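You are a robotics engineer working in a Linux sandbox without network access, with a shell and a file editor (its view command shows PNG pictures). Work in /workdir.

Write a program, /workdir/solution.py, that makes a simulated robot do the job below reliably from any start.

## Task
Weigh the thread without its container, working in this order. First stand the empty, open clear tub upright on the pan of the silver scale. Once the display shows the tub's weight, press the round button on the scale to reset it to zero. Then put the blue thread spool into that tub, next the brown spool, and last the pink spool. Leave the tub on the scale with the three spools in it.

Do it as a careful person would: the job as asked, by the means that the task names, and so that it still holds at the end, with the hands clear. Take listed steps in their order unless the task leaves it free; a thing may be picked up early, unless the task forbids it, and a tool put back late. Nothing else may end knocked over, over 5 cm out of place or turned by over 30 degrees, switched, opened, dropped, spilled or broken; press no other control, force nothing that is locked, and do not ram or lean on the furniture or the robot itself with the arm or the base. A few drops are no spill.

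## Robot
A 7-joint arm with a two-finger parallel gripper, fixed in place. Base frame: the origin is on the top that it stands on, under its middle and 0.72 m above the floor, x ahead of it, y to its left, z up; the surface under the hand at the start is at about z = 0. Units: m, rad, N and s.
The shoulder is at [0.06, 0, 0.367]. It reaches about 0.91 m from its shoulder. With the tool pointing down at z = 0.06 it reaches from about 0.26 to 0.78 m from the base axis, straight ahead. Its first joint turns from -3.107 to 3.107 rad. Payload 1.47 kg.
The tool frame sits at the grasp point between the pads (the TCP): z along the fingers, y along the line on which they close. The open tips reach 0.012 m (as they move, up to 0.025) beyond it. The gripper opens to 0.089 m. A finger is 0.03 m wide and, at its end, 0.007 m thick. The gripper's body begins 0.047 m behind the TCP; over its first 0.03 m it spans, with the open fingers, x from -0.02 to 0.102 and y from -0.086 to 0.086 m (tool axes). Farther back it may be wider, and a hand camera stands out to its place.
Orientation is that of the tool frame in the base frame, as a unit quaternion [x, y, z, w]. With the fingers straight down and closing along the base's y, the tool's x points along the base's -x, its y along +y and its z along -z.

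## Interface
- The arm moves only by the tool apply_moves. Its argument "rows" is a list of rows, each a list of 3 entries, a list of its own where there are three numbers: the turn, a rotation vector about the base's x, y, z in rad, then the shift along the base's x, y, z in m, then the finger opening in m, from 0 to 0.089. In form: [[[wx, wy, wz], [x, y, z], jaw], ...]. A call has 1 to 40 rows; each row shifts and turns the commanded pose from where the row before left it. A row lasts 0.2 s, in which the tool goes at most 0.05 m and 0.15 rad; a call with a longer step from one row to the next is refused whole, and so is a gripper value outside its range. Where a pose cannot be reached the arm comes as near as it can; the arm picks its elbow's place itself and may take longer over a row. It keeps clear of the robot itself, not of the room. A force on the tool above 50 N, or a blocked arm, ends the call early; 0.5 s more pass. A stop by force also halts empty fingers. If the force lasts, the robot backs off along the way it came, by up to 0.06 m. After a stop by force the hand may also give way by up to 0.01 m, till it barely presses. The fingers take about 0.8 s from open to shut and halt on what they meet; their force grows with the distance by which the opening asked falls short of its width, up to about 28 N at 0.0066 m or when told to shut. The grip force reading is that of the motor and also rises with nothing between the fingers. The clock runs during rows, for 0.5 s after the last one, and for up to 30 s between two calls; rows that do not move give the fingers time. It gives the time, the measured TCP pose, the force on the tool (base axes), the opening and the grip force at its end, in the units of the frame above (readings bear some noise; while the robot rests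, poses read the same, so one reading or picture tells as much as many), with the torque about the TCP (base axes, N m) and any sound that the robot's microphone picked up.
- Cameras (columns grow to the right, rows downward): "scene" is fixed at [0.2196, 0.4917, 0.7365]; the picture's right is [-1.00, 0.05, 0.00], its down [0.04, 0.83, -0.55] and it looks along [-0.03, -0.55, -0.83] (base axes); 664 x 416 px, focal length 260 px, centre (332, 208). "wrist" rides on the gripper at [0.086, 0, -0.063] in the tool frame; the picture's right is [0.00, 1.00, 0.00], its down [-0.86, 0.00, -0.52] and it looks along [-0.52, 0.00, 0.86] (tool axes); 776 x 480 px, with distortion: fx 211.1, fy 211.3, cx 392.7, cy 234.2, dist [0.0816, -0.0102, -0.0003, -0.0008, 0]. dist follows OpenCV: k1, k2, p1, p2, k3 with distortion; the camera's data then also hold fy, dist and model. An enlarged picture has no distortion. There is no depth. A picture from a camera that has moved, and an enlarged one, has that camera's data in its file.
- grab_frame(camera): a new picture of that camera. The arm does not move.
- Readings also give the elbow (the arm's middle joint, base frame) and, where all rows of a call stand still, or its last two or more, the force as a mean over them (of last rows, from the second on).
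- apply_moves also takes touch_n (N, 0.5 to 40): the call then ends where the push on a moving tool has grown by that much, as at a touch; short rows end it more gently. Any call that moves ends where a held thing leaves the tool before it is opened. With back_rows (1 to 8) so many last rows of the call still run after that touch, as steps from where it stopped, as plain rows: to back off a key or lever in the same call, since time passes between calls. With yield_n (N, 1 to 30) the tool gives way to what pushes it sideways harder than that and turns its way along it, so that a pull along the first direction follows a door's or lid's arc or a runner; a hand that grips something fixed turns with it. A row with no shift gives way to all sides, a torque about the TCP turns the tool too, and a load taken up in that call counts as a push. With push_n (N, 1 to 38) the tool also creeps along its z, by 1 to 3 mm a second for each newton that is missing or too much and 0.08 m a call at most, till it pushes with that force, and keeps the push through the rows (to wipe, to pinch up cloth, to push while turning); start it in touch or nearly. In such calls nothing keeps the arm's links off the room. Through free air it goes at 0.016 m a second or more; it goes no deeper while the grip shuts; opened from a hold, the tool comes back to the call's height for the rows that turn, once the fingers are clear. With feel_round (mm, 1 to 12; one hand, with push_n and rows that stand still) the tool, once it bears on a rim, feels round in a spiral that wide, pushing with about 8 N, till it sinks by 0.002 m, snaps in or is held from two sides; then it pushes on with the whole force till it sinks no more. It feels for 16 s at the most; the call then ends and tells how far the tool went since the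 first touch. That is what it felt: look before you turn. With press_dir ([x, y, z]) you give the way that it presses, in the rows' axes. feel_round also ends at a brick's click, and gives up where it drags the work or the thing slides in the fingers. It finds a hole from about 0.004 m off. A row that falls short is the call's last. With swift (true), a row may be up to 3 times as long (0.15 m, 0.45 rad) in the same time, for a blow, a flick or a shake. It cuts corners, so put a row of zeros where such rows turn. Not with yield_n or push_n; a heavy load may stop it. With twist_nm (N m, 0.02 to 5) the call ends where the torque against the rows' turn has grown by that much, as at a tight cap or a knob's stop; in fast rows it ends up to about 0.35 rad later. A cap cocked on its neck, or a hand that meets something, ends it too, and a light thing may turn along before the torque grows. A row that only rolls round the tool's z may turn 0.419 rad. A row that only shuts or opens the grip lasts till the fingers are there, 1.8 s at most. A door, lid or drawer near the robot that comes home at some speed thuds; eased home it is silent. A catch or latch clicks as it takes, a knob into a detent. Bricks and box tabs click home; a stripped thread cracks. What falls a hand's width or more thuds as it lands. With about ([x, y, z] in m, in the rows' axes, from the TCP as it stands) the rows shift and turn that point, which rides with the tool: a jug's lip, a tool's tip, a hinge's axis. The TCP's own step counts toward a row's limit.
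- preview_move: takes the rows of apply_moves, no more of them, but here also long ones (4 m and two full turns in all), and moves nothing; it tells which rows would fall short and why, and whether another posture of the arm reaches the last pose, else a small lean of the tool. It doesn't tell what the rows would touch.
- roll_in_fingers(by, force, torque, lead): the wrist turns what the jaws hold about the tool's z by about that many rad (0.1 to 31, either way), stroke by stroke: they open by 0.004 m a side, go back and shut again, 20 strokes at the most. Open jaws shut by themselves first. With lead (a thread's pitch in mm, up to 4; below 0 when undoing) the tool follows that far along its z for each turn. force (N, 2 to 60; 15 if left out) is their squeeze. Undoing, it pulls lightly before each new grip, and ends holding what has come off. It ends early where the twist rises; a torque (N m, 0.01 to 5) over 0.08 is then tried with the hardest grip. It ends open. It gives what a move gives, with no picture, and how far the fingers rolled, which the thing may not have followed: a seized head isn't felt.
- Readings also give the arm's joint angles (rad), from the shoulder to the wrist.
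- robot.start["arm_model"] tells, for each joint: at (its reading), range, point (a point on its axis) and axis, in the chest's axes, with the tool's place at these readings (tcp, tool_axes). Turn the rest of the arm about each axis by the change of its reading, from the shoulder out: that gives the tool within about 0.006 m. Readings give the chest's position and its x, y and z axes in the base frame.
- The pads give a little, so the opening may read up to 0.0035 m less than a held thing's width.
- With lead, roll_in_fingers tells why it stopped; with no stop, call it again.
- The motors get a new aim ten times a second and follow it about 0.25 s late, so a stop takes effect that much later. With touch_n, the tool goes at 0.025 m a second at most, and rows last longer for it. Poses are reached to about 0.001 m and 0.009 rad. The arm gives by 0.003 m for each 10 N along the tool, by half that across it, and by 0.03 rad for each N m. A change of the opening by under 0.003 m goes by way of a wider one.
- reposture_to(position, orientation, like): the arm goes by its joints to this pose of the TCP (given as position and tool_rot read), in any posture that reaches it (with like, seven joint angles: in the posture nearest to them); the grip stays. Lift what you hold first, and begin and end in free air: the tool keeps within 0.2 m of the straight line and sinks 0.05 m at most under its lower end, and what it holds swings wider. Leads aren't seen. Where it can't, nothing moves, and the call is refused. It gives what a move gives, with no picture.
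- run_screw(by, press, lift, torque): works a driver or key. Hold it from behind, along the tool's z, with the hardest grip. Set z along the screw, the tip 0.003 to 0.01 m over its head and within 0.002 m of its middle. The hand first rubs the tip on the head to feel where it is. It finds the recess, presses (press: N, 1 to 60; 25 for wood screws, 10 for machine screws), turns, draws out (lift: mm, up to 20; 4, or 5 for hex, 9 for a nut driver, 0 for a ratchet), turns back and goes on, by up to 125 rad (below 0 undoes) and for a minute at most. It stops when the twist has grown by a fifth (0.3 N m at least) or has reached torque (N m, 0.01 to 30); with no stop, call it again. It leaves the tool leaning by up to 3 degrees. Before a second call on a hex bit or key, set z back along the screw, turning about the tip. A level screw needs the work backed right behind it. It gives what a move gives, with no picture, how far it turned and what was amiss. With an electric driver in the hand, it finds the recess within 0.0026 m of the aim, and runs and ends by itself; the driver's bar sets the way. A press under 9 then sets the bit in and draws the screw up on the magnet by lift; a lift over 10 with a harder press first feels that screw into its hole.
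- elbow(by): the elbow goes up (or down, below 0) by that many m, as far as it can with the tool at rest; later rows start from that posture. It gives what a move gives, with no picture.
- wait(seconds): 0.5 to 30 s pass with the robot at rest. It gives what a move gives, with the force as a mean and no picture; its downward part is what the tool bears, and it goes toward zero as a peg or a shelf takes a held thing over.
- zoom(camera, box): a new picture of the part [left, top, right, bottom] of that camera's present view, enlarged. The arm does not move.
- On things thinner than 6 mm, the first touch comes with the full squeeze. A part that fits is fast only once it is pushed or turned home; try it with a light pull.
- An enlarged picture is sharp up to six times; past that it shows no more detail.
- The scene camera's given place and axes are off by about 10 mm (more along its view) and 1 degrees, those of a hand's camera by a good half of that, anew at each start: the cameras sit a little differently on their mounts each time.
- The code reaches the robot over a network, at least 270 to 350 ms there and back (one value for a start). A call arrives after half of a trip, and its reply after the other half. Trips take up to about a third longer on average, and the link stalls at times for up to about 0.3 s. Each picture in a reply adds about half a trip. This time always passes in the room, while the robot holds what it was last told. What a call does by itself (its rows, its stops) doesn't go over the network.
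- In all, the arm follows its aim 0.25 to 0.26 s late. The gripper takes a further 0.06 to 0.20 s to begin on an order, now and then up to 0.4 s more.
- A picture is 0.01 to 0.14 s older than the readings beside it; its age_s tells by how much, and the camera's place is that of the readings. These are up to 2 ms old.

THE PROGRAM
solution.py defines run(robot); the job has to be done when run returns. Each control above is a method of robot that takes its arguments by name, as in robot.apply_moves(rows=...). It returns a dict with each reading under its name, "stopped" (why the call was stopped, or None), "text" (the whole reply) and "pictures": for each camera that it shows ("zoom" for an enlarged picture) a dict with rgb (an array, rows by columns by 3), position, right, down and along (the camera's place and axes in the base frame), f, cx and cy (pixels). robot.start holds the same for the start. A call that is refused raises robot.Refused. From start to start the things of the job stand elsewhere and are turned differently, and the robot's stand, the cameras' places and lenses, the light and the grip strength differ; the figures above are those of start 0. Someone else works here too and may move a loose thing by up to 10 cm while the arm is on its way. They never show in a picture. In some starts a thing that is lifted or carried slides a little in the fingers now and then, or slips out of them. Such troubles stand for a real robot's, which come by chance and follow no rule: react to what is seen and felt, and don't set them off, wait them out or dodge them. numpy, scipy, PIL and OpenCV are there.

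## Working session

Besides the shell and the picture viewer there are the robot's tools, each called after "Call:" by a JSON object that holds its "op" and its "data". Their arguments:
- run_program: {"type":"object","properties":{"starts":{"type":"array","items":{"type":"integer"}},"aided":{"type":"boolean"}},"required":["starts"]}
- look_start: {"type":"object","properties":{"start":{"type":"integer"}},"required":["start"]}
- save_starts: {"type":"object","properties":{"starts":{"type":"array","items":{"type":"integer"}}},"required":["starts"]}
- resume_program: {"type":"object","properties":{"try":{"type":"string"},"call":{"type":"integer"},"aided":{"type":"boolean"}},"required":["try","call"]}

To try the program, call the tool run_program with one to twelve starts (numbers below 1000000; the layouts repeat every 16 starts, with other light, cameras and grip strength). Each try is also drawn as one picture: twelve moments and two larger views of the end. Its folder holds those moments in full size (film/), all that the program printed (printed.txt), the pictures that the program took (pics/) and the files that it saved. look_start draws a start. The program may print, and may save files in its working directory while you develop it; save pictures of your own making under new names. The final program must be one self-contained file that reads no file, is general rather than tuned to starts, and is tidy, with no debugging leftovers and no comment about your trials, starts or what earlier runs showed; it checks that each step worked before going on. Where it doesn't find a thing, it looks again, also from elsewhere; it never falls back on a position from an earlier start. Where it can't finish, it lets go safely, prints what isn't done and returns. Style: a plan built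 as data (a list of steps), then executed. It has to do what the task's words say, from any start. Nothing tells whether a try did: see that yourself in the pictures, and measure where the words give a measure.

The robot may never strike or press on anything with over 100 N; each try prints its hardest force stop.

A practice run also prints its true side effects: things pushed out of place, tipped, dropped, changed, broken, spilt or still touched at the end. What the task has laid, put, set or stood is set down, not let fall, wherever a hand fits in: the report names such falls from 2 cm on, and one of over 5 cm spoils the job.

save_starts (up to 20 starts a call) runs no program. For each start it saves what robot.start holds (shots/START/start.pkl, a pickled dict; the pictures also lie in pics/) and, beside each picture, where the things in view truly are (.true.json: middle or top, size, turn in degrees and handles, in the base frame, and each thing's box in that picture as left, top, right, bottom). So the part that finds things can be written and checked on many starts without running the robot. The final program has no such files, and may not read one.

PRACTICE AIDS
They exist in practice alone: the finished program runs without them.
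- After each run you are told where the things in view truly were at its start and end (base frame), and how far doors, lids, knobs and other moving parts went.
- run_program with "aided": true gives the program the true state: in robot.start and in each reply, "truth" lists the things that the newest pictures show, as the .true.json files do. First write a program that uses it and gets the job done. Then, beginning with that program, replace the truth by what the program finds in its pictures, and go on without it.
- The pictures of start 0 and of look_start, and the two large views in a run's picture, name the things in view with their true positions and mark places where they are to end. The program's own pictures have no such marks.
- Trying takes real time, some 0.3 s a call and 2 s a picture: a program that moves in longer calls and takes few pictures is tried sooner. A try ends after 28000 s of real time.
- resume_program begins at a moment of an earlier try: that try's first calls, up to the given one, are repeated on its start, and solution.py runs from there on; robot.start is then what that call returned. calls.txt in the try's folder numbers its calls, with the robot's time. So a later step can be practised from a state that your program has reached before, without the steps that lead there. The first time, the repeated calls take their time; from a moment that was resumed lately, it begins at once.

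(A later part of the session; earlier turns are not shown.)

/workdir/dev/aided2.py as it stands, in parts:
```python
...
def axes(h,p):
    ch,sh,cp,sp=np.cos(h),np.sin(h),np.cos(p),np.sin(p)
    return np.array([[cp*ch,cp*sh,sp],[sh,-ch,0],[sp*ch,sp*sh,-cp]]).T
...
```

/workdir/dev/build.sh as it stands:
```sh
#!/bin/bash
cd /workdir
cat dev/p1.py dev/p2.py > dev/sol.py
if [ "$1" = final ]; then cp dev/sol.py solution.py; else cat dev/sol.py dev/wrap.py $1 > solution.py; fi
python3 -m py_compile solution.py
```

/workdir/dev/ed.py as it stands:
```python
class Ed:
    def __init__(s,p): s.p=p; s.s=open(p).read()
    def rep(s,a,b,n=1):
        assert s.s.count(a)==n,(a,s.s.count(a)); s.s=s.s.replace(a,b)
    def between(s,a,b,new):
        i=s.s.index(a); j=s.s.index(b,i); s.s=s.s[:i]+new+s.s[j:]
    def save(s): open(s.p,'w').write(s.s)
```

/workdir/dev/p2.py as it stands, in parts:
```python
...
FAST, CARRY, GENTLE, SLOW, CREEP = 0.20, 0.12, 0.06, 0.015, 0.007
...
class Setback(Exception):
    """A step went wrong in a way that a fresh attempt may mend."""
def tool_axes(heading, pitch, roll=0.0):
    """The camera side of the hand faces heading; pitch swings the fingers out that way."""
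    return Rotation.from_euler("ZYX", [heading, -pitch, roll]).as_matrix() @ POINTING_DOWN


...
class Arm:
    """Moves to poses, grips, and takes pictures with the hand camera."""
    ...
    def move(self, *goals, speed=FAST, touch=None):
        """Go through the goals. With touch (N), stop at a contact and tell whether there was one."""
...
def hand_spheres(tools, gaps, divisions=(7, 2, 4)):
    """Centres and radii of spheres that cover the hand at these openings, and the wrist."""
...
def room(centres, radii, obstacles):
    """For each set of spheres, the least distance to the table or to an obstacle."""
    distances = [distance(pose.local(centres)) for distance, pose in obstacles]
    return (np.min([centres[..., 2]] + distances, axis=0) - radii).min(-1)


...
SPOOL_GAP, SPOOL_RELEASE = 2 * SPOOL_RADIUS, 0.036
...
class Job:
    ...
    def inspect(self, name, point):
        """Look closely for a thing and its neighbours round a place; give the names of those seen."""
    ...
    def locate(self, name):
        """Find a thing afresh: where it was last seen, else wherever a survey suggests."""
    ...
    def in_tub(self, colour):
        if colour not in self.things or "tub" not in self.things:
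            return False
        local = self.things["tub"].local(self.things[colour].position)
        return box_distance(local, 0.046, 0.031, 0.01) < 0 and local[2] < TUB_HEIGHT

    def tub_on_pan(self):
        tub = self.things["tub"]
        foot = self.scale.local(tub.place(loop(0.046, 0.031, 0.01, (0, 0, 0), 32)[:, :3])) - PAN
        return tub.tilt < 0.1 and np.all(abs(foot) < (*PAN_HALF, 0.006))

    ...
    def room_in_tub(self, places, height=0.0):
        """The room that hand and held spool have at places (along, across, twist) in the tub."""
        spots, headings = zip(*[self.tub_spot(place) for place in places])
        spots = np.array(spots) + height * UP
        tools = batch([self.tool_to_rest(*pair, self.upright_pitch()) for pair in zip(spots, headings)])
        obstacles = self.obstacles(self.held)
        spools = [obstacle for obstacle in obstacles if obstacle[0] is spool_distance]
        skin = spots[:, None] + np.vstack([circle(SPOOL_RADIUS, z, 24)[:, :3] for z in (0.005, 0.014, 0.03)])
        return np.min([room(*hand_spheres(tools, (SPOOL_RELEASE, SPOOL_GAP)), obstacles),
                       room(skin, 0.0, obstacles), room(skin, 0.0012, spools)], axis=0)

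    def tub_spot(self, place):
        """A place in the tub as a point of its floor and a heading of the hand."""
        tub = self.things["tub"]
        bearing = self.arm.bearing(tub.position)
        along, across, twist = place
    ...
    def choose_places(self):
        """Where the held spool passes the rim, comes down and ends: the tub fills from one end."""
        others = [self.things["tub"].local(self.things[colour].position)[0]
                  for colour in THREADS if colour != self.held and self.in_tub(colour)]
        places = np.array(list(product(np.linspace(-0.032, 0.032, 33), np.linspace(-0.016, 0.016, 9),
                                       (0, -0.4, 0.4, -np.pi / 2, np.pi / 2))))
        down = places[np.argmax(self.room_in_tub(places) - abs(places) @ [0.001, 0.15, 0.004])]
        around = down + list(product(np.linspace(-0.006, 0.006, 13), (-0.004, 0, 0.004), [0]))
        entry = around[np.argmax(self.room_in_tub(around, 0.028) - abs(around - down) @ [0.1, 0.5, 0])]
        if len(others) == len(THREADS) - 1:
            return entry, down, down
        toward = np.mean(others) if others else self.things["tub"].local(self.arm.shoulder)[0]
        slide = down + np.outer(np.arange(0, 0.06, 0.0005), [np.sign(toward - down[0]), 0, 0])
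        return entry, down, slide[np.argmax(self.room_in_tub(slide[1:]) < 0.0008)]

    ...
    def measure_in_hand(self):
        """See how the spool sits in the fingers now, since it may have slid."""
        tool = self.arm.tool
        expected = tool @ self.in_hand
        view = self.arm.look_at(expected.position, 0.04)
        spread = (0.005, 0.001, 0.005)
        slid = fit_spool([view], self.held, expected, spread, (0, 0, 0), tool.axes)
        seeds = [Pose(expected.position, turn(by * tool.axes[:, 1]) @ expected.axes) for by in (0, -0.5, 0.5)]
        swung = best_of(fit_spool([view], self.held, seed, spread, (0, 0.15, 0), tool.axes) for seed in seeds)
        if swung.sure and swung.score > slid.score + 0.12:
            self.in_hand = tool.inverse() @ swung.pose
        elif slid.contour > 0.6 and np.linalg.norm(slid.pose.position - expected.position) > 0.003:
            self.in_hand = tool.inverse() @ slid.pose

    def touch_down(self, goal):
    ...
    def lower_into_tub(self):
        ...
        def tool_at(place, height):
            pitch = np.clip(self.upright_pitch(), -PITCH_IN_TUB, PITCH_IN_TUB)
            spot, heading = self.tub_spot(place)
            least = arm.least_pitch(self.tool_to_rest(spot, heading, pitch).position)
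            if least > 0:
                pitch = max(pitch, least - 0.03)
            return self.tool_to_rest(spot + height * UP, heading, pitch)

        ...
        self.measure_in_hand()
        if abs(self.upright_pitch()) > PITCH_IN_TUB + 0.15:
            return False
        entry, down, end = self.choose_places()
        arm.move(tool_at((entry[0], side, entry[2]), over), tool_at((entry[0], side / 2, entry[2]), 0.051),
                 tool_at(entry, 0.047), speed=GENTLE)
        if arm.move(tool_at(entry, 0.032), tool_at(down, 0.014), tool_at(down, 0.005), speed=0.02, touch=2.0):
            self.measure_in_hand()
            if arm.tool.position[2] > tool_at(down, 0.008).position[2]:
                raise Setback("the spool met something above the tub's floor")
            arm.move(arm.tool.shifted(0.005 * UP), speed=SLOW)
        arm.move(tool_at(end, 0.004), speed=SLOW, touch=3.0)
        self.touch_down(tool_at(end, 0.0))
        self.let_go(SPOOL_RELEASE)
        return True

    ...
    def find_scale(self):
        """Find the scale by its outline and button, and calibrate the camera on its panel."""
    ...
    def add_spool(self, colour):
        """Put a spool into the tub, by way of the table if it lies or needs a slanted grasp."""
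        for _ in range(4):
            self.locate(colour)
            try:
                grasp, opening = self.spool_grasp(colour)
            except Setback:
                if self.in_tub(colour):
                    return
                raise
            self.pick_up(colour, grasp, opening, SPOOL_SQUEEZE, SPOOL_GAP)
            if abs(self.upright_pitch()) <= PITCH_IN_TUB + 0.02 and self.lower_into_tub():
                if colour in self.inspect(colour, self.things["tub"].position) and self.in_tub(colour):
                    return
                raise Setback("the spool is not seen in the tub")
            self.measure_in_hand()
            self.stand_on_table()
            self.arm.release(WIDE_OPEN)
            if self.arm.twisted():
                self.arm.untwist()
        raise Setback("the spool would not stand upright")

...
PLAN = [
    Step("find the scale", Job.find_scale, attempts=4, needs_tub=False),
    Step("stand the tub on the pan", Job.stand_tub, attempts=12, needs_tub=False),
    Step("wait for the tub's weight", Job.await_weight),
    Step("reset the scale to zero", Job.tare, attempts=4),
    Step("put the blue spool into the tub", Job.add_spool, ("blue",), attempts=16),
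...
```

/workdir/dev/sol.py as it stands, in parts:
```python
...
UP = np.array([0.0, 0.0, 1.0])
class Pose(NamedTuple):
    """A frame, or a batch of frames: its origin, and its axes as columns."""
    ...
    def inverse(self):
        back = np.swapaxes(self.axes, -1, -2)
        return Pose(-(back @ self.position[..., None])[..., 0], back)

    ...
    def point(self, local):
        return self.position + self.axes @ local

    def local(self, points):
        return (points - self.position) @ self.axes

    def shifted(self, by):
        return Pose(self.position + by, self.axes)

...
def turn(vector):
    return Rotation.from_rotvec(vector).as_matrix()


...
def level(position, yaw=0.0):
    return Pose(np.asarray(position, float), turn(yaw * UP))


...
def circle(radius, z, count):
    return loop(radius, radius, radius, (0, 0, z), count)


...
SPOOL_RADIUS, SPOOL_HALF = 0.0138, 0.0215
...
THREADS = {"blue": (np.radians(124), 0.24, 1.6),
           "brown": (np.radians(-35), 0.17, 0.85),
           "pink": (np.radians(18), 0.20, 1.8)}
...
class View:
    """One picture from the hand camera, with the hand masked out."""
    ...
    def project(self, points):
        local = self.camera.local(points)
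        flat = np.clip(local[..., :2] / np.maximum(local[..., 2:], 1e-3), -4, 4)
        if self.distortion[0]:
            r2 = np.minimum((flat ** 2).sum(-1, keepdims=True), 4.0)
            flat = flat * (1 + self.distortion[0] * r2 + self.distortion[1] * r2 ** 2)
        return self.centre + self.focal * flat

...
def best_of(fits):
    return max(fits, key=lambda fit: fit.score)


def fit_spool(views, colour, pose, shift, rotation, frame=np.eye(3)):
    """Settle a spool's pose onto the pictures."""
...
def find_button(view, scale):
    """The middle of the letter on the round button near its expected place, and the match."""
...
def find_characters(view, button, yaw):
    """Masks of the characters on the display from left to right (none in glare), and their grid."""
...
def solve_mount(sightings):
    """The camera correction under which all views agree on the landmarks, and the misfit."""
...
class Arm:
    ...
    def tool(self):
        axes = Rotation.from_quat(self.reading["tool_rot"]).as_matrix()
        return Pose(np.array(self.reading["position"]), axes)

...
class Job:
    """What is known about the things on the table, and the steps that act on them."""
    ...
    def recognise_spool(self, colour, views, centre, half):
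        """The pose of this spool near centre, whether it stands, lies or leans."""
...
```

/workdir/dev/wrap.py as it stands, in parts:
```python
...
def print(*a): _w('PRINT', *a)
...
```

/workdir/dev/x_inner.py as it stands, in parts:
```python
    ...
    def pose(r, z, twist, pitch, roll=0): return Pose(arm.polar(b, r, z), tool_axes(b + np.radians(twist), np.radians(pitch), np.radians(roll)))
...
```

View /workdir/pics/m52.png

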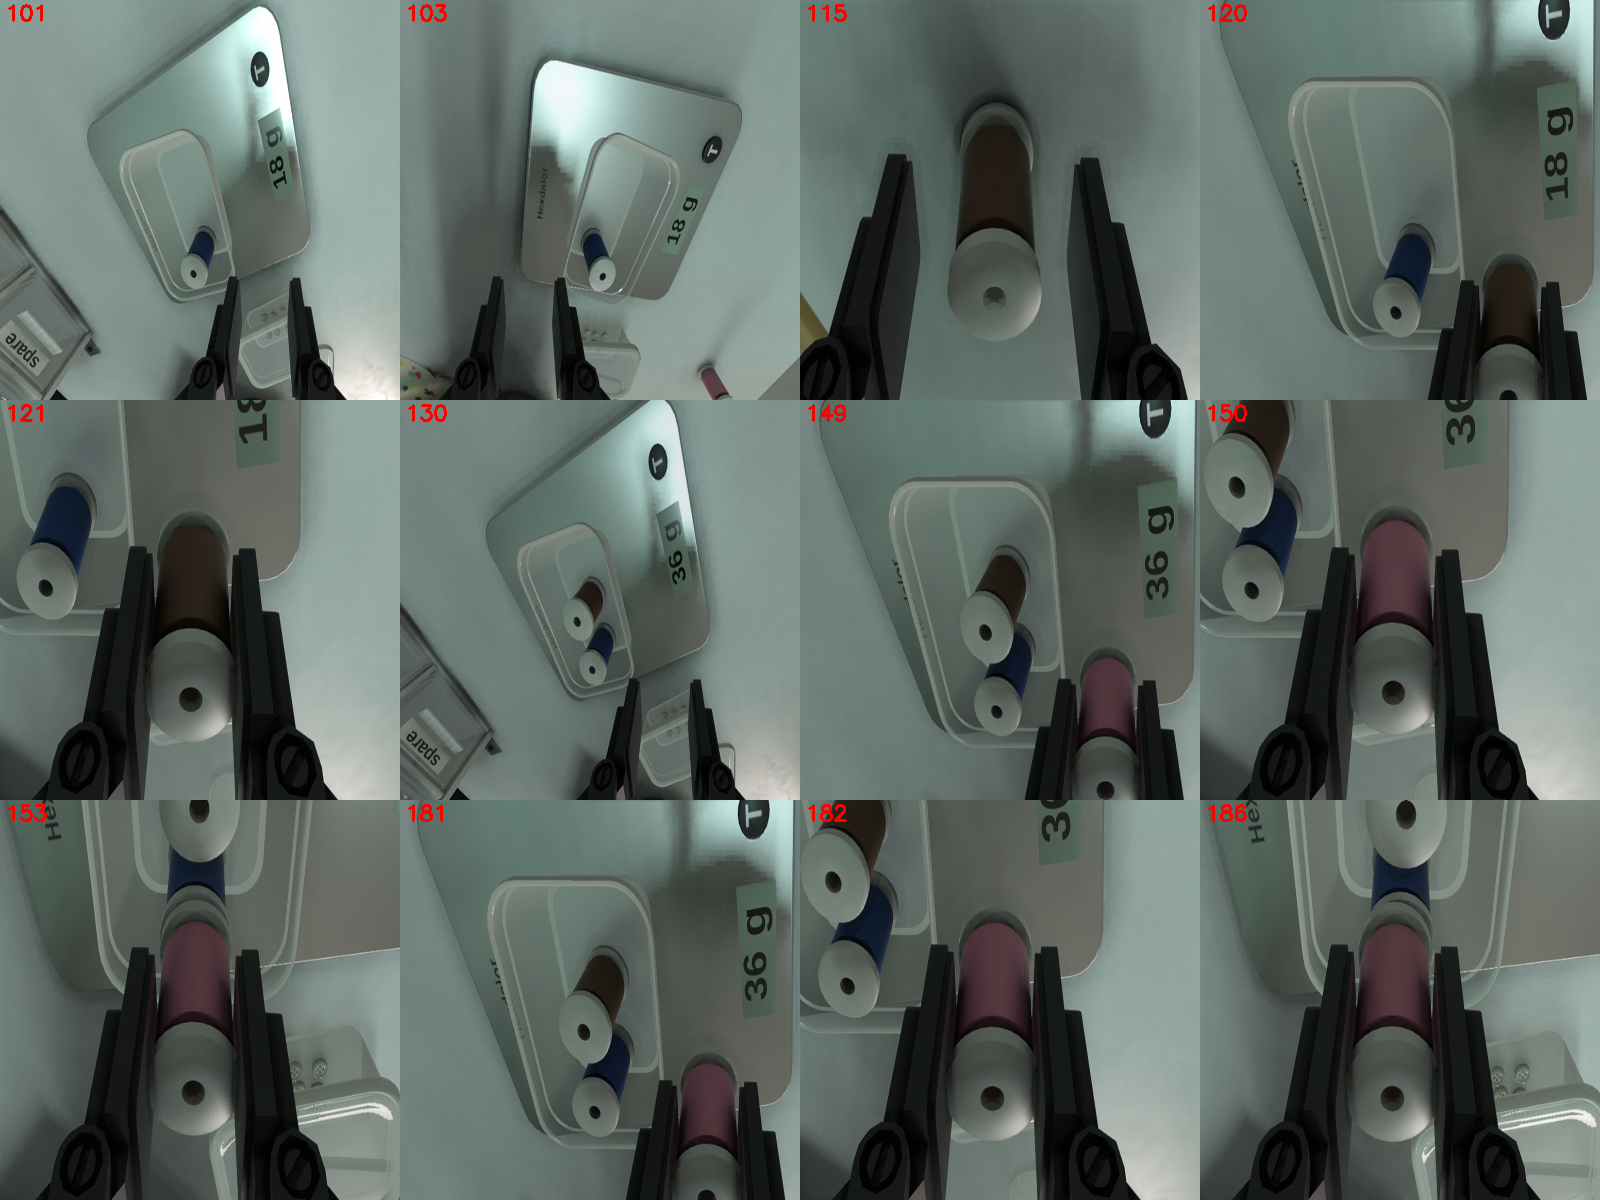

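```bash
cd /workdir && cat > dev/offl.py <<'E'
import sys, json, glob, cv2, numpy as np
sys.path.insert(0,'/workdir/dev')
from sol import *
np.set_printoptions(precision=4,suppress=True,linewidth=200)
CAM=Pose(np.array([0.086,0,-0.063]), np.array([[0,1,0],[-0.8564,0,-0.5163],[-0.5163,0,0.8564]]).T)
def load(run,n,gap,mount):
    p=json.load(open(f'/workdir/runs/{run}/pics/{n}_zoom.json')); p['rgb']=cv2.imread(f'/workdir/runs/{run}/pics/{n}_zoom.png')[...,::-1].copy()
    cam=Pose(np.array(p['position']),np.array([p[k] for k in ('right','down','along')]).T)
    return View(p,cam@CAM.inverse(),gap,mount)
def mount_of(run,scale):
    ns=sorted(f.split('/')[-1][:3] for f in glob.glob(f'/workdir/runs/{run}/pics/*_zoom.png'))[:5]
    s=[]
    for n in ns:
        v=load(run,n,0.089,np.zeros(6)); b,m=find_button(v,scale); ch,pts=find_characters(v,b,scale.yaw)
        if m>0.45 and len(ch)>1:
            marks=np.array([b,pts[ch[0]].mean(0),pts[ch[-1]].mean(0)]); s.append((v,marks,v.project(marks)))
    return solve_mount(s)
E
cat > /tmp/t.py <<'E'
import sys; sys.path.insert(0,'/workdir/dev')
from offl import *
import sol
run='023_start52'
mount,mis=mount_of(run,level([0.347,0.233,0.018],np.radians(48))); print(mount,mis)
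f0=sol.fit_spool
def f(*a,**k):
    r=f0(*a,**k); print('   ',a[1],a[2].position,'->',r.pose.position,round(np.degrees(r.pose.tilt)),round(r.thread,2),round(r.contour,2),r.sure); return r
sol.fit_spool=f
j=Job.__new__(Job); j.things={'blue':level([0.31,0.223,0.042]),'brown':level([0.336,0.244,0.042])}
for pair,gap in ((('101','103'),0.036),(('130','133'),0.036),(('135','137'),0.036),(('164','166'),0.089),(('200','203'),0.089)):
    vs=[load(run,n,gap,mount) for n in pair]; print(pair, [v.tool.position for v in vs])
    for c in ('blue','brown'):
        r=j.recognise_spool(c,vs,np.array([0.334,0.243,0.018]),0.15); print(c, None if r is None else r.position)
E
python3 /tmp/t.py
```

```text
[ 0.0025 -0.0024 -0.0093 -0.004   0.0006 -0.0138] 0.352754301158749
('101', '103') [array([0.3685, 0.1668, 0.1345]), array([0.2613, 0.2899, 0.1359])]
    blue [0.31  0.223 0.042] -> [0.3111 0.2238 0.041 ] 0 0.76 1.32 True
blue [0.3111 0.2238 0.041 ]
    brown [0.336 0.244 0.042] -> [0.34   0.2494 0.0587] 0 0.0 0.18 False
    brown [0.336 0.244 0.042] -> [0.3315 0.2541 0.0455] 90 -0.02 0.31 False
    brown [0.336 0.244 0.042] -> [0.3415 0.2395 0.0089] 90 0.0 0.22 False
    brown [0.336 0.244 0.042] -> [0.3438 0.2454 0.051 ] 90 0.0 0.32 False
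    brown [0.336 0.244 0.042] -> [0.3344 0.2562 0.0473] 90 0.0 0.26 False
brown None
('130', '133') [array([0.3661, 0.1633, 0.1362]), array([0.261 , 0.2849, 0.1355])]
    blue [0.31  0.223 0.042] -> [0.3107 0.2238 0.0409] 0 0.73 1.31 True
blue [0.3107 0.2238 0.0409]
    brown [0.336 0.244 0.042] -> [0.3396 0.2464 0.0408] 0 0.71 1.32 True
brown [0.3396 0.2464 0.0408]
('135', '137') [array([ 0.3693, -0.1601,  0.1348]), array([ 0.4108, -0.0057,  0.1347])]
    blue [0.31  0.223 0.042] -> [0.3121 0.2194 0.0287] 0 0.0 0.35 False
    blue [0.31  0.223 0.042] -> [0.3018 0.2675 0.0222] 90 0.0 0.35 False
    blue [0.31  0.223 0.042] -> [0.3136 0.2308 0.0407] 90 0.0 0.28 False
    blue [0.31  0.223 0.042] -> [0.2997 0.2284 0.029 ] 90 0.0 0.53 False
    blue [0.31  0.223 0.042] -> [0.3103 0.2226 0.0362] 90 0.0 0.43 False
    blue [0.304 0.275 0.028] -> [0.2953 0.2816 0.0438] 0 0.11 0.12 False
    blue [0.304 0.275 0.028] -> [0.2932 0.2791 0.0173] 90 0.1 0.28 False
    blue [0.304 0.275 0.028] -> [0.2966 0.2689 0.0215] 90 0.1 0.28 False
    blue [0.304 0.275 0.028] -> [0.2948 0.2853 0.036 ] 90 0.11 0.06 False
    blue [0.304 0.275 0.028] -> [0.2892 0.2738 0.0359] 90 0.11 0.07 False
blue None
    brown [0.336 0.244 0.042] -> [0.3384 0.2451 0.0646] 0 0.55 0.17 False
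    brown [0.336 0.244 0.042] -> [0.3275 0.2619 0.0484] 90 0.57 0.19 False
    brown [0.336 0.244 0.042] -> [0.3285 0.2544 0.0527] 90 0.5 0.21 False
    brown [0.336 0.244 0.042] -> [0.3297 0.2518 0.053 ] 90 0.52 0.23 False
    brown [0.336 0.244 0.042] -> [0.3296 0.2525 0.0517] 90 0.56 0.18 False
    brown [0.326 0.303 0.028] -> [0.3335 0.2663 0.0567] 0 0.59 0.17 False
    brown [0.326 0.303 0.028] -> [0.3139 0.3273 0.0267] 90 0.6 0.25 False
    brown [0.326 0.303 0.028] -> [0.3253 0.3199 0.0271] 90 0.52 0.16 False
    brown [0.326 0.303 0.028] -> [0.3136 0.3284 0.0264] 90 0.6 0.25 False
    brown [0.326 0.303 0.028] -> [0.3155 0.3205 0.0292] 90 0.6 0.24 False
    brown [0.3384 0.2451 0.0646] -> [0.3351 0.2496 0.0605] 24 0.6 0.63 False
    brown [0.3275 0.2619 0.0484] -> [0.3236 0.279  0.0433] 82 0.58 0.21 False
    brown [0.3285 0.2544 0.0527] -> [0.3272 0.2624 0.0492] 82 0.57 0.22 False
    brown [0.3297 0.2518 0.053 ] -> [0.3264 0.2654 0.0481] 82 0.59 0.22 False
    brown [0.3296 0.2525 0.0517] -> [0.3264 0.2663 0.0477] 82 0.56 0.21 False
    brown [0.3335 0.2663 0.0567] -> [0.3296 0.2732 0.0519] 24 0.61 0.64 False
    brown [0.3139 0.3273 0.0267] -> [0.3078 0.3498 0.0187] 85 0.65 0.28 False
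    brown [0.3253 0.3199 0.0271] -> [0.3219 0.3273 0.0287] 73 0.61 0.28 False
    brown [0.3136 0.3284 0.0264] -> [0.3084 0.3469 0.0197] 85 0.65 0.28 False
    brown [0.3155 0.3205 0.0292] -> [0.3077 0.3502 0.0185] 85 0.64 0.28 False
brown [0.3296 0.2732 0.0519]
('164', '166') [array([0.3653, 0.1649, 0.1343]), array([0.2591, 0.2852, 0.1358])]
    blue [0.31  0.223 0.042] -> [0.3107 0.2238 0.0413] 0 0.74 1.29 True
blue [0.3107 0.2238 0.0413]
    brown [0.336 0.244 0.042] -> [0.3397 0.2464 0.0413] 0 0.7 1.3 True
brown [0.3397 0.2464 0.0413]
('200', '203') [array([0.3641, 0.167 , 0.1368]), array([0.2606, 0.2825, 0.1335])]
    blue [0.31  0.223 0.042] -> [0.3105 0.2237 0.0411] 0 0.73 1.28 True
blue [0.3105 0.2237 0.0411]
    brown [0.336 0.244 0.042] -> [0.3397 0.2465 0.0409] 0 0.7 1.28 True
brown [0.3397 0.2465 0.0409]
```

```bash
cd /workdir && python3 - <<'E'
import glob,re,numpy as np
rows=[]
for f in sorted(glob.glob('runs/0*/out.txt')):
    if int(f[5:8])<6: continue
    L=open(f).read().split('\n')
    for i,l in enumerate(L):
        if 'measure_in_hand' in l and 'ERR' in l and 'fit_spool' in L[i-4]:
            e=np.array(re.search(r'ERR \[(.*?)\]',l).group(1).split(),float)
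            col=re.search(r'(blue|brown|pink)',L[i-1]).group(1)
            v=re.search(r'V(\d+)',L[i-1]).group(1)
            sc=[re.search(r't(\d+)>, ([-\d.]+), ([-\d.]+)\)',L[i-k]).groups() for k in (4,3)]
            rows.append((f[5:-8],v,col,np.linalg.norm(e),e,sc,l[-8:]))
for c in ('blue','brown','pink'):
    x=np.array([r[3] for r in rows if r[2]==c]); print(c,len(x),np.percentile(x,[50,80,95,100]).round(1))
for r in rows:
    if r[3]>3: print(*r[:3],r[4],r[5])
E
sed -n 229,234p runs/025_start55/out.txt | cut -c1-200
```

```text
blue 40 [ 1.5  2.7 13.2 17.8]
brown 43 [ 1.7  2.8  7.8 12.6]
pink 44 [ 1.4  2.1  2.6 15.9]
008_start39 44 brown [-3.  -2.2 -7.2] [('0', '0.705', '0.764'), ('1', '0.703', '0.970')]
020_start0 32 blue [-1.7 -2.5 -0.7] [('90', '0.003', '1.080'), ('89', '0.002', '1.108')]
020_start0 46 brown [-1.8 -2.5 -1.8] [('0', '0.772', '0.679'), ('2', '0.760', '0.984')]
020_start0 54 brown [-1.7 -2.4 -1.9] [('0', '0.769', '0.694'), ('2', '0.765', '0.984')]
020_start1 32 blue [-14.9   8.6  -2.5] [('87', '0.023', '0.748'), ('88', '0.125', '0.722')]
020_start1 65 brown [ 0.7  4.6 -2.3] [('90', '0.000', '0.758'), ('75', '0.000', '0.631')]
020_start3 32 blue [-4.7 -0.9 -3.5] [('90', '0.456', '0.859'), ('88', '0.456', '1.036')]
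020_start3 37 blue [  2.4 -12.4  -2.8] [('90', '0.350', '0.791'), ('89', '0.351', '0.832')]
021_start7 61 brown [ 4.7 -0.9  0.5] [('90', '0.008', '0.490'), ('77', '0.001', '0.668')]
021_start9 35 blue [-13.7 -10.6  -4.3] [('90', '0.153', '0.671'), ('88', '0.172', '0.495')]
021_start9 47 blue [-2.  -1.  -2.8] [('0', '0.775', '1.017'), ('1', '0.785', '1.054')]
022_start11 41 blue [ 6.8 -4.5 -5.3] [('90', '0.630', '0.676'), ('88', '0.616', '0.874')]
022_start11 67 brown [-5.7 -6.8 -8.9] [('90', '0.335', '0.713'), ('88', '0.352', '0.855')]
022_start14 64 pink [-13.8  -7.6  -2.1] [('90', '0.230', '0.747'), ('89', '0.238', '0.745')]
022_start15 52 pink [0.1 0.8 4.6] [('0', '0.452', '0.737'), ('10', '0.579', '0.846')]
025_start55 40 brown [-3.9 -3.3 -7.6] [('1', '0.710', '0.769'), ('2', '0.711', '0.814')]
 # follow (tub) -> [ 0.0003 -0.0002  0.    ] ERR [ 0.9 -1.9  0. ] tilt 0 0.1s
 # fit_spool ((V40), brown, <[0.7357 0.2696 0.0994] y17 t1>) -> (<[0.7321 0.2657 0.0924] y17 t1>, 0.710, 0.769)  0.2s
 # fit_spool ((V40), brown, <[0.7357 0.2696 0.0994] y17 t1>) -> (<[0.7314 0.2653 0.0907] y17 t2>, 0.711, 0.814)  0.0s
 # fit_spool ((V40), brown, <[0.7357 0.2696 0.0994] y16 t28>) -> (<[0.7316 0.2655 0.0913] y17 t2>, 0.710, 0.818)  0.0s
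 # fit_spool ((V40), brown, <[0.7357 0.2696 0.0994] y16 t29>) -> (<[0.7315 0.2654 0.0909] y17 t2>, 0.709, 0.816)  0.0s
 # measure_in_hand () -> None <[-0.0092  0.0016  0.0292] y10 t10>ERR [-3.9 -3.3 -7.6] tilt 1 0.3s
```

```bash
cd /workdir && cat > /tmp/t2.py <<'E'
import sys; sys.path.insert(0,'/workdir/dev')
from offl import *
import glob,re,pickle
for f in sorted(glob.glob('runs/0*/out.txt')):
    if int(f[5:8])<6: continue
    L=open(f).read().split('\n'); log=None
    for i,l in enumerate(L):
        if 'measure_in_hand' in l and 'ERR' in l and 'fit_spool' in L[i-4]:
            col=re.search(r'(blue|brown|pink)',L[i-1]).group(1)
            v=int(re.search(r'V(\d+)',L[i-1]).group(1))
            m=re.search(r'<\[(.*?)\] y(\S+) t(\d+)>',L[i-4])
            if int(m.group(3))>5: continue
            exp=level(np.array(m.group(1).split(),float))
            log=log or pickle.load(open(f[:-7]+'log.pkl','rb'))
            e=log[v]; pic=dict(e['pic'],rgb=cv2.imdecode(e['pic']['rgb'],1))
            tool=Pose(*e['pose']); view=View(pic,tool,e['gap'],e['mount'])
            t=min((t for t in e['truth'] if t['name']=='thread spool'),key=lambda t:np.linalg.norm(exp.position-t['centre']))
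            er=lambda p:((p.position-t['centre'])*1000).round(0)
            stay=fit_spool([view],col,exp,(0.0007,0.001,0.0007),(0.02,0.02,0),tool.axes)
            seeds=[Pose(exp.position, turn(by * tool.axes[:, 1]) @ exp.axes) for by in (0, -0.5, 0.5)]
            sw=best_of(fit_spool([view],col,s,(0.005,0.001,0.005),(0.02,0.15,0),tool.axes) for s in seeds)
            if max(np.linalg.norm(er(p)) for p in (exp,stay.pose,sw.pose))>3.2 or t['tilt']>3 or stay.contour<0.9:
                print(f[5:-8],v,col,'tilt',t['tilt'],'exp',er(exp),'stay',er(stay.pose),round(np.degrees(stay.pose.tilt)),round(stay.thread,2),round(stay.contour,2),'sw',er(sw.pose),round(np.degrees(sw.pose.tilt)),round(sw.thread,2),round(sw.contour,2))
E
python3 /tmp/t2.py
```

```text
007_start16 28 blue tilt 0 exp [-2. -0.  3.] stay [-1. -1. -0.] 2 0.8 1.18 sw [-1. -1. -0.] 1 0.8 1.18
007_start16 36 brown tilt 1 exp [-1. -1.  3.] stay [-1. -2. -1.] 2 0.78 1.13 sw [-1. -1. -1.] 2 0.78 1.15
007_start23 60 brown tilt 0 exp [ 1. -1. -1.] stay [ 3.  1. -1.] 5 0.0 0.79 sw [-3. -1. -0.] 13 0.0 0.85
007_start26 33 brown tilt 0 exp [ 1.  1. -0.] stay [-0. -1. -1.] 1 0.79 1.12 sw [-4. -4. -7.] 2 0.79 0.95
008_start39 38 brown tilt 0 exp [ 2. -2. -1.] stay [ 2.  2. -2.] 6 0.0 0.81 sw [-3. -1.  0.] 15 0.0 0.83
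008_start39 44 brown tilt 0 exp [ 0.  1. -1.] stay [-2. -1. -3.] 1 0.71 0.85 sw [-0. -0. -2.] 1 0.7 0.97
020_start0 46 brown tilt 0 exp [-0. -0. -1.] stay [-2. -2. -2.] 2 0.76 0.99 sw [-2. -2. -2.] 2 0.76 0.99
020_start0 54 brown tilt 0 exp [ 1. -1. -0.] stay [-1. -2. -1.] 2 0.76 0.98 sw [-2. -2. -2.] 2 0.76 0.98
020_start1 102 pink tilt 0 exp [-1.  2.  5.] stay [-0.  1.  1.] 3 0.79 1.09 sw [-1. -0. -1.] 2 0.78 1.1
020_start3 43 blue tilt 179 exp [ 0. -2. -1.] stay [-2. -1. -2.] 1 0.76 0.94 sw [-1. -1. -2.] 1 0.76 0.97
021_start4 31 blue tilt 0 exp [-1.  1.  7.] stay [0. 2. 1.] 2 0.78 1.12 sw [-1.  1. -1.] 1 0.78 1.14
021_start5 30 blue tilt 0 exp [-0. -0. 12.] stay [-1.  0.  1.] 4 0.73 1.03 sw [-1. -1. -0.] 2 0.75 1.14
021_start5 45 brown tilt 1 exp [-1. -1. -1.] stay [-3. -2. -2.] 2 0.77 1.02 sw [-2. -2. -1.] 1 0.77 1.08
021_start6 43 brown tilt 0 exp [-0.  0. -1.] stay [-2. -2. -2.] 1 0.78 1.09 sw [-1. -2. -1.] 1 0.77 1.13
021_start7 38 brown tilt 0 exp [0. 1. 0.] stay [ 2. -0. -2.] 3 0.0 0.9 sw [ 1. -0. -1.] 1 0.0 0.91
021_start7 74 brown tilt 180 exp [-0.  0. -1.] stay [-2. -2. -2.] 1 0.71 0.8 sw [-1. -2. -1.] 1 0.71 0.83
021_start9 55 brown tilt 0 exp [-0. -1. -1.] stay [-2. -2. -3.] 2 0.77 0.94 sw [-1. -1. -2.] 1 0.76 1.03
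021_start9 63 pink tilt 0 exp [-0.  0. -1.] stay [-2. -1. -3.] 1 0.8 1.0 sw [-1. -1. -2.] 1 0.81 1.01
022_start10 38 brown tilt 0 exp [-1.  1.  6.] stay [-0.  2.  2.] 2 0.68 1.0 sw [-1.  1. -1.] 1 0.69 1.12
022_start11 78 brown tilt 180 exp [ 1.  0. -1.] stay [-1. -2. -2.] 3 0.78 0.84 sw [-10. -10. -17.] 34 0.58 1.0
022_start12 31 blue tilt 177 exp [ 0. -1. -2.] stay [-0. -2. -2.] 2 0.77 1.16 sw [-0. -2. -2.] 2 0.77 1.16
022_start12 40 brown tilt 0 exp [2. 0. 5.] stay [ 0. -1. -0.] 1 0.73 1.15 sw [ 0. -2. -1.] 1 0.74 1.15
022_start14 70 pink tilt 179 exp [ 0.  0. -1.] stay [-0. -2. -1.] 2 0.78 0.94 sw [-0. -2. -1.] 2 0.78 0.94
022_start15 52 pink tilt 0 exp [-1.  0. 11.] stay [-1. -1.  8.] 4 0.44 0.73 sw [0. 1. 5.] 10 0.58 0.86
025_start49 40 brown tilt 0 exp [-1. -0.  0.] stay [-2. -1. -0.] 2 0.79 1.23 sw [-13. -11. -19.] 34 0.61 0.91
025_start49 48 pink tilt 1 exp [ 0.  1. -1.] stay [-0.  0. -0.] 2 0.8 1.23 sw [ -9. -12. -18.] 34 0.6 0.86
025_start52 25 blue tilt 0 exp [2. 2. 2.] stay [1. 1. 0.] 2 0.77 1.08 sw [ 0.  0. -1.] 2 0.77 1.08
025_start55 34 brown tilt 0 exp [-0. -2. -1.] stay [-2. -0. -5.] 7 0.0 0.82 sw [-6. -2. -5.] 15 0.0 0.86
```

```bash
cd /workdir && PYTHONPATH=dev python3 - <<'E'
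from ed import Ed
e=Ed('dev/p2.py')
e.rep('''        slid = fit_spool([view], self.held, expected, spread, (0, 0, 0), tool.axes)
''','''        slid = best_of(fit_spool([view], self.held, expected, shift, (0.02, 0.02, 0), tool.axes)
                       for shift in ((0.0007, 0.001, 0.0007), spread))
''',1)
e.rep('''        elif slid.contour > 0.6 and np.linalg.norm(slid.pose.position - expected.position) > 0.003:
            self.in_hand = tool.inverse() @ slid.pose
''','''        elif slid.contour > 0.6 and np.linalg.norm(slid.pose.position - expected.position) > 0.004:
            self.in_hand = tool.inverse() @ Pose(slid.pose.position, expected.axes)
''',1)
e.rep('''        spools = [obstacle for obstacle in obstacles if obstacle[0] is spool_distance]
        skin = spots[:, None] + np.vstack([circle(SPOOL_RADIUS, z, 24)[:, :3] for z in (0.005, 0.014, 0.03)])
        return np.min([room(*hand_spheres(tools, (SPOOL_RELEASE, SPOOL_GAP)), obstacles),
                       room(skin, 0.0, obstacles), room(skin, 0.0012, spools)], axis=0)
''','''        spools = [obstacle for obstacle in obstacles if obstacle[0] is spool_distance]
        rings = product((SPOOL_RADIUS, 0.004), (0.005, 0.014, 0.03))
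        body = spots[:, None] + np.vstack([circle(*ring, 24)[:, :3] for ring in rings])
        beside = room(body, 0.0012, spools)
        if not height:  # on the floor, a neighbour gives way a little
            beside = np.maximum(beside, beside / 3)
        return np.min([room(*hand_spheres(tools, (SPOOL_RELEASE, SPOOL_GAP)), obstacles),
                       room(body, 0.0, [(open_tub_distance, self.things["tub"])]), beside], axis=0)
''',1)
e.rep('np.linspace(-0.032, 0.032, 33)','np.linspace(-0.030, 0.030, 31)',1)
e.rep('''            if arm.tool.position[2] > tool_at(down, 0.008).position[2]:
                raise Setback("the spool met something above the tub's floor")
            arm.move(arm.tool.shifted(0.005 * UP), speed=SLOW)
''','''            height = arm.tool.position[2] - tool_at(down, 0.0).position[2]
            off_wall = down * [0.92, 0.92, 1]
            arm.move(tool_at(off_wall, height + 0.005), speed=SLOW)
            if height > 0.008 and arm.move(tool_at(off_wall, 0.005), speed=SLOW, touch=2.0):
                raise Setback("the spool met something above the tub's floor")
''',1)
e.save()
E
cat > dev/x_near.py <<'E'

def _start(job):
    job.find_scale()
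PLAN[0] = PLAN[0]._replace(action=_start)
E
bash dev/build.sh && cat > /tmp/t3.py <<'E'
import sys; sys.path.insert(0,'/workdir/dev')
from offl import *
a=Arm.__new__(Arm); a.shoulder=np.array([0.06,0,0.367])
j=Job.__new__(Job); j.arm=a; j.scale=level([0.347,0.233,0.018],np.radians(48)); j.closed_tubs=[]
tub=level([0.334,0.243,0.018],np.radians(41))
for pitch in (0,0.2):
  j.in_hand=Pose(np.zeros(3),tool_axes(0,pitch)).inverse()@level([0,0,-0.022])
  for others in ([],[(-0.031,0)],[(-0.025,0)],[(-0.031,0),(-0.002,0)],[(-0.031,0),(0.002,0)],[(-0.031,0),(0.006,0)],[(-0.031,0),(0.010,0.002)],[(-0.031,0),(0.016,0.002)],[(-0.031,0),(0.022,0.002)],[(-0.015,0),(0.015,0.002)]):
    j.things={'tub':tub}; j.held='pink'
    for c,o in zip(('blue','brown'),others): j.things[c]=level(tub.point(np.array([*o,0.024])))
    r=j.choose_places(); print(pitch,others,*r,j.room_in_tub([r[0]],0.028),j.room_in_tub([r[1]]))
E
python3 /tmp/t3.py
```

```text
0 [] [ 0.      0.     -1.5708] [ 0.      0.     -1.5708] [-0.0205  0.     -1.5708] [0.0228] [0.0157]
0 [(-0.031, 0)] [0.011 0.    0.   ] [0.006 0.    0.   ] [-0.001  0.     0.   ] [0.013] [0.0067]
0 [(-0.025, 0)] [0.017 0.    0.   ] [0.012 0.    0.   ] [0.005 0.    0.   ] [0.013] [0.0067]
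0 [(-0.031, 0), (-0.002, 0)] [0.032 0.    0.   ] [0.03 0.   0.  ] [0.03 0.   0.  ] [0.0052] [0.0025]
0 [(-0.031, 0), (0.002, 0)] [0.034 0.    0.   ] [0.03 0.   0.  ] [0.03 0.   0.  ] [0.0032] [-0.0003]
0 [(-0.031, 0), (0.006, 0)] [0.036 0.    0.   ] [0.03 0.   0.  ] [0.03 0.   0.  ] [0.0012] [-0.0016]
0 [(-0.031, 0), (0.01, 0.002)] [-0.01  0.    0.  ] [-0.01  0.    0.  ] [-0.01  0.    0.  ] [-0.0084] [-0.0028]
0 [(-0.031, 0), (0.016, 0.002)] [-0.007  0.     0.   ] [-0.008  0.     0.   ] [-0.008  0.     0.   ] [-0.0055] [-0.0019]
0 [(-0.031, 0), (0.022, 0.002)] [-0.004  0.     0.   ] [-0.004  0.     0.   ] [-0.004  0.     0.   ] [-0.0026] [-0.0009]
0 [(-0.015, 0), (0.015, 0.002)] [-0.006  0.     0.   ] [-0.006  0.     0.   ] [-0.006  0.     0.   ] [-0.0102] [-0.0034]
0.2 [] [0. 0. 0.] [0. 0. 0.] [-0.0315  0.      0.    ] [0.013] [0.0058]
0.2 [(-0.031, 0)] [0.01 0.   0.  ] [0.004 0.    0.   ] [-0.001  0.     0.   ] [0.0122] [0.0058]
0.2 [(-0.025, 0)] [0.016 0.    0.   ] [0.01 0.   0.  ] [0.005 0.    0.   ] [0.0122] [0.0058]
0.2 [(-0.031, 0), (-0.002, 0)] [0.032 0.    0.   ] [0.028 0.    0.   ] [0.028 0.    0.   ] [0.0052] [0.0012]
0.2 [(-0.031, 0), (0.002, 0)] [0.034 0.    0.   ] [0.03 0.   0.  ] [0.03 0.   0.  ] [0.0032] [-0.0003]
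0.2 [(-0.031, 0), (0.006, 0)] [0.036 0.    0.   ] [0.03 0.   0.  ] [0.03 0.   0.  ] [0.0012] [-0.0016]
0.2 [(-0.031, 0), (0.01, 0.002)] [-0.01  0.    0.  ] [-0.01  0.    0.  ] [-0.01  0.    0.  ] [-0.0084] [-0.0028]
0.2 [(-0.031, 0), (0.016, 0.002)] [-0.007  0.     0.   ] [-0.008  0.     0.   ] [-0.008  0.     0.   ] [-0.0055] [-0.0019]
0.2 [(-0.031, 0), (0.022, 0.002)] [-0.004  0.     0.   ] [-0.004  0.     0.   ] [-0.004  0.     0.   ] [-0.0026] [-0.0009]
0.2 [(-0.015, 0), (0.015, 0.002)] [-0.006  0.     0.   ] [-0.006  0.     0.   ] [-0.006  0.     0.   ] [-0.0102] [-0.0034]
```

```bash
cd /workdir && PYTHONPATH=dev python3 - <<'E'
from ed import Ed
e=Ed('dev/p2.py')
e.rep('''        down = places[np.argmax(self.room_in_tub(places) - abs(places) @ [0.001, 0.15, 0.004])]
''','''        free = np.minimum(self.room_in_tub(places), 0.0075)
        down = places[np.argmax(free - abs(places) @ [0.001, 0.15, 0.004])]
''',1)
e.rep('''    def tub_on_pan(self):''','''    def room_is_left(self):
        """Whether the spools in the tub keep one end of it free for those still to come."""
        along = [self.things["tub"].local(self.things[colour].position)[0]
                 for colour in THREADS if self.in_tub(colour)]
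        to_come = len(THREADS) - len(along)
        return not to_come or min(max(along), -min(along)) < 0.038 - 0.032 * to_come

    def tub_on_pan(self):''',1)
e.rep('''        for _ in range(4):
            self.locate(colour)
''','''        reseated = False
        for _ in range(5):
            self.locate(colour)
''',1)
e.rep('''                if colour in self.inspect(colour, self.things["tub"].position) and self.in_tub(colour):
                    return
                raise Setback("the spool is not seen in the tub")
''','''                if colour not in self.inspect(colour, self.things["tub"].position) or not self.in_tub(colour):
                    raise Setback("the spool is not seen in the tub")
                if reseated or self.room_is_left():
                    return
                reseated = True
                continue
''',1)
e.rep('''        others = [self.things["tub"].local(self.things[colour].position)[0]
                  for colour in THREADS if colour != self.held and self.in_tub(colour)]
''','''        others = self.places_taken()
''',1)
e.rep('''    def room_is_left(self):
        """Whether the spools in the tub keep one end of it free for those still to come."""
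        along = [self.things["tub"].local(self.things[colour].position)[0]
                 for colour in THREADS if self.in_tub(colour)]
''','''    def places_taken(self):
        """Where along the tub's length its spools are."""
        return [self.things["tub"].local(self.things[colour].position)[0]
                for colour in THREADS if colour != self.held and self.in_tub(colour)]

    def room_is_left(self):
        """Whether the spools in the tub keep one end of it free for those still to come."""
        along = self.places_taken()
''',1)
e.save()
E
rm dev/x_near.py; bash dev/build.sh && python3 /tmp/t3.py | head -6
```

```text
0 [] [0. 0. 0.] [0. 0. 0.] [-0.0315  0.      0.    ] [0.013] [0.0067]
0 [(-0.031, 0)] [0.011 0.    0.   ] [0.006 0.    0.   ] [-0.001  0.     0.   ] [0.013] [0.0067]
0 [(-0.025, 0)] [0.017 0.    0.   ] [0.012 0.    0.   ] [0.005 0.    0.   ] [0.013] [0.0067]
0 [(-0.031, 0), (-0.002, 0)] [0.032 0.    0.   ] [0.03 0.   0.  ] [0.03 0.   0.  ] [0.0052] [0.0025]
0 [(-0.031, 0), (0.002, 0)] [0.034 0.    0.   ] [0.03 0.   0.  ] [0.03 0.   0.  ] [0.0032] [-0.0003]
0 [(-0.031, 0), (0.006, 0)] [0.036 0.    0.   ] [0.03 0.   0.  ] [0.03 0.   0.  ] [0.0012] [-0.0016]
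```

Call:
{"op": "resume_program", "data": {"try": "023_start49", "call": 60, "aided": true}}

```text
start 49: the program ran to its end; ended at 468 s after 176 calls; force stops 0; side effects: none; picture: runs/026_start49/film.png
truly, at the start (base frame, m): sorting tub middle [0.257, -0.129, 0.02], turned 47.0 degrees; scale pan top [0.333, 0.316, 0.018], turned 48.0 degrees; scale tare button middle [0.447, 0.287, 0.019], slid to -0.0 (shut 0.0, open 0.002); thread spool middle [0.533, 0.184, 0.022], turned 7.0 degrees; thread spool middle [0.581, 0.335, 0.022], turned 152.0 degrees; thread spool middle [0.397, 0.025, 0.022], turned -72.0 degrees; shirt button tub lid middle [0.255, 0.156, 0.039], turned 53.0 degrees; shirt button tub middle [0.255, 0.156, 0.02], turned 53.0 degrees; 11 mm shirt button middle [0.276, 0.154, 0.004], turned 94.0 degrees; 11 mm shirt button middle [0.265, 0.144, 0.004], turned 127.0 degrees; 11 mm shirt button middle [0.258, 0.133, 0.004], turned 49.0 degrees; 11 mm shirt button middle [0.263, 0.166, 0.004], turned 94.0 degrees; 11 mm shirt button middle [0.256, 0.155, 0.004], turned 111.0 degrees; 11 mm shirt button middle [0.253, 0.177, 0.004], turned 135.0 degrees; 11 mm shirt button middle [0.244, 0.147, 0.004], turned 45.0 degrees; scale middle [0.346, 0.304, 0.009], turned 48.0 degrees
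truly, at the end (base frame, m): sorting tub middle [0.338, 0.314, 0.038], turned 139.0 degrees; scale pan top [0.333, 0.316, 0.018], turned 48.0 degrees; scale tare button middle [0.447, 0.287, 0.019], slid to -0.0 (shut 0.0, open 0.002); thread spool middle [0.317, 0.291, 0.042], turned 38.0 degrees; thread spool middle [0.337, 0.312, 0.042], turned 168.0 degrees; thread spool middle [0.359, 0.337, 0.042], turned -27.0 degrees; scale middle [0.346, 0.304, 0.009], turned 48.0 degrees; shirt button tub lid middle [0.255, 0.156, 0.039], turned 53.0 degrees; 11 mm shirt button middle [0.276, 0.154, 0.004], turned 94.0 degrees; shirt button tub middle [0.255, 0.156, 0.02], turned 53.0 degrees; 11 mm shirt button middle [0.263, 0.166, 0.004], turned 94.0 degrees; 11 mm shirt button middle [0.253, 0.177, 0.004], turned 135.0 degrees; 11 mm shirt button middle [0.265, 0.144, 0.004], turned 127.0 degrees; 11 mm shirt button middle [0.256, 0.155, 0.004], turned 111.0 degrees; 11 mm shirt button middle [0.242, 0.168, 0.004], turned 103.0 degrees; 11 mm shirt button middle [0.258, 0.133, 0.004], turned 49.0 degrees
truly, parts that move: scale tare button slides from 0 (shut) to 2 (open) mm: -0 at the start, -0 to 1.5 on the way, -0 at the end
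```

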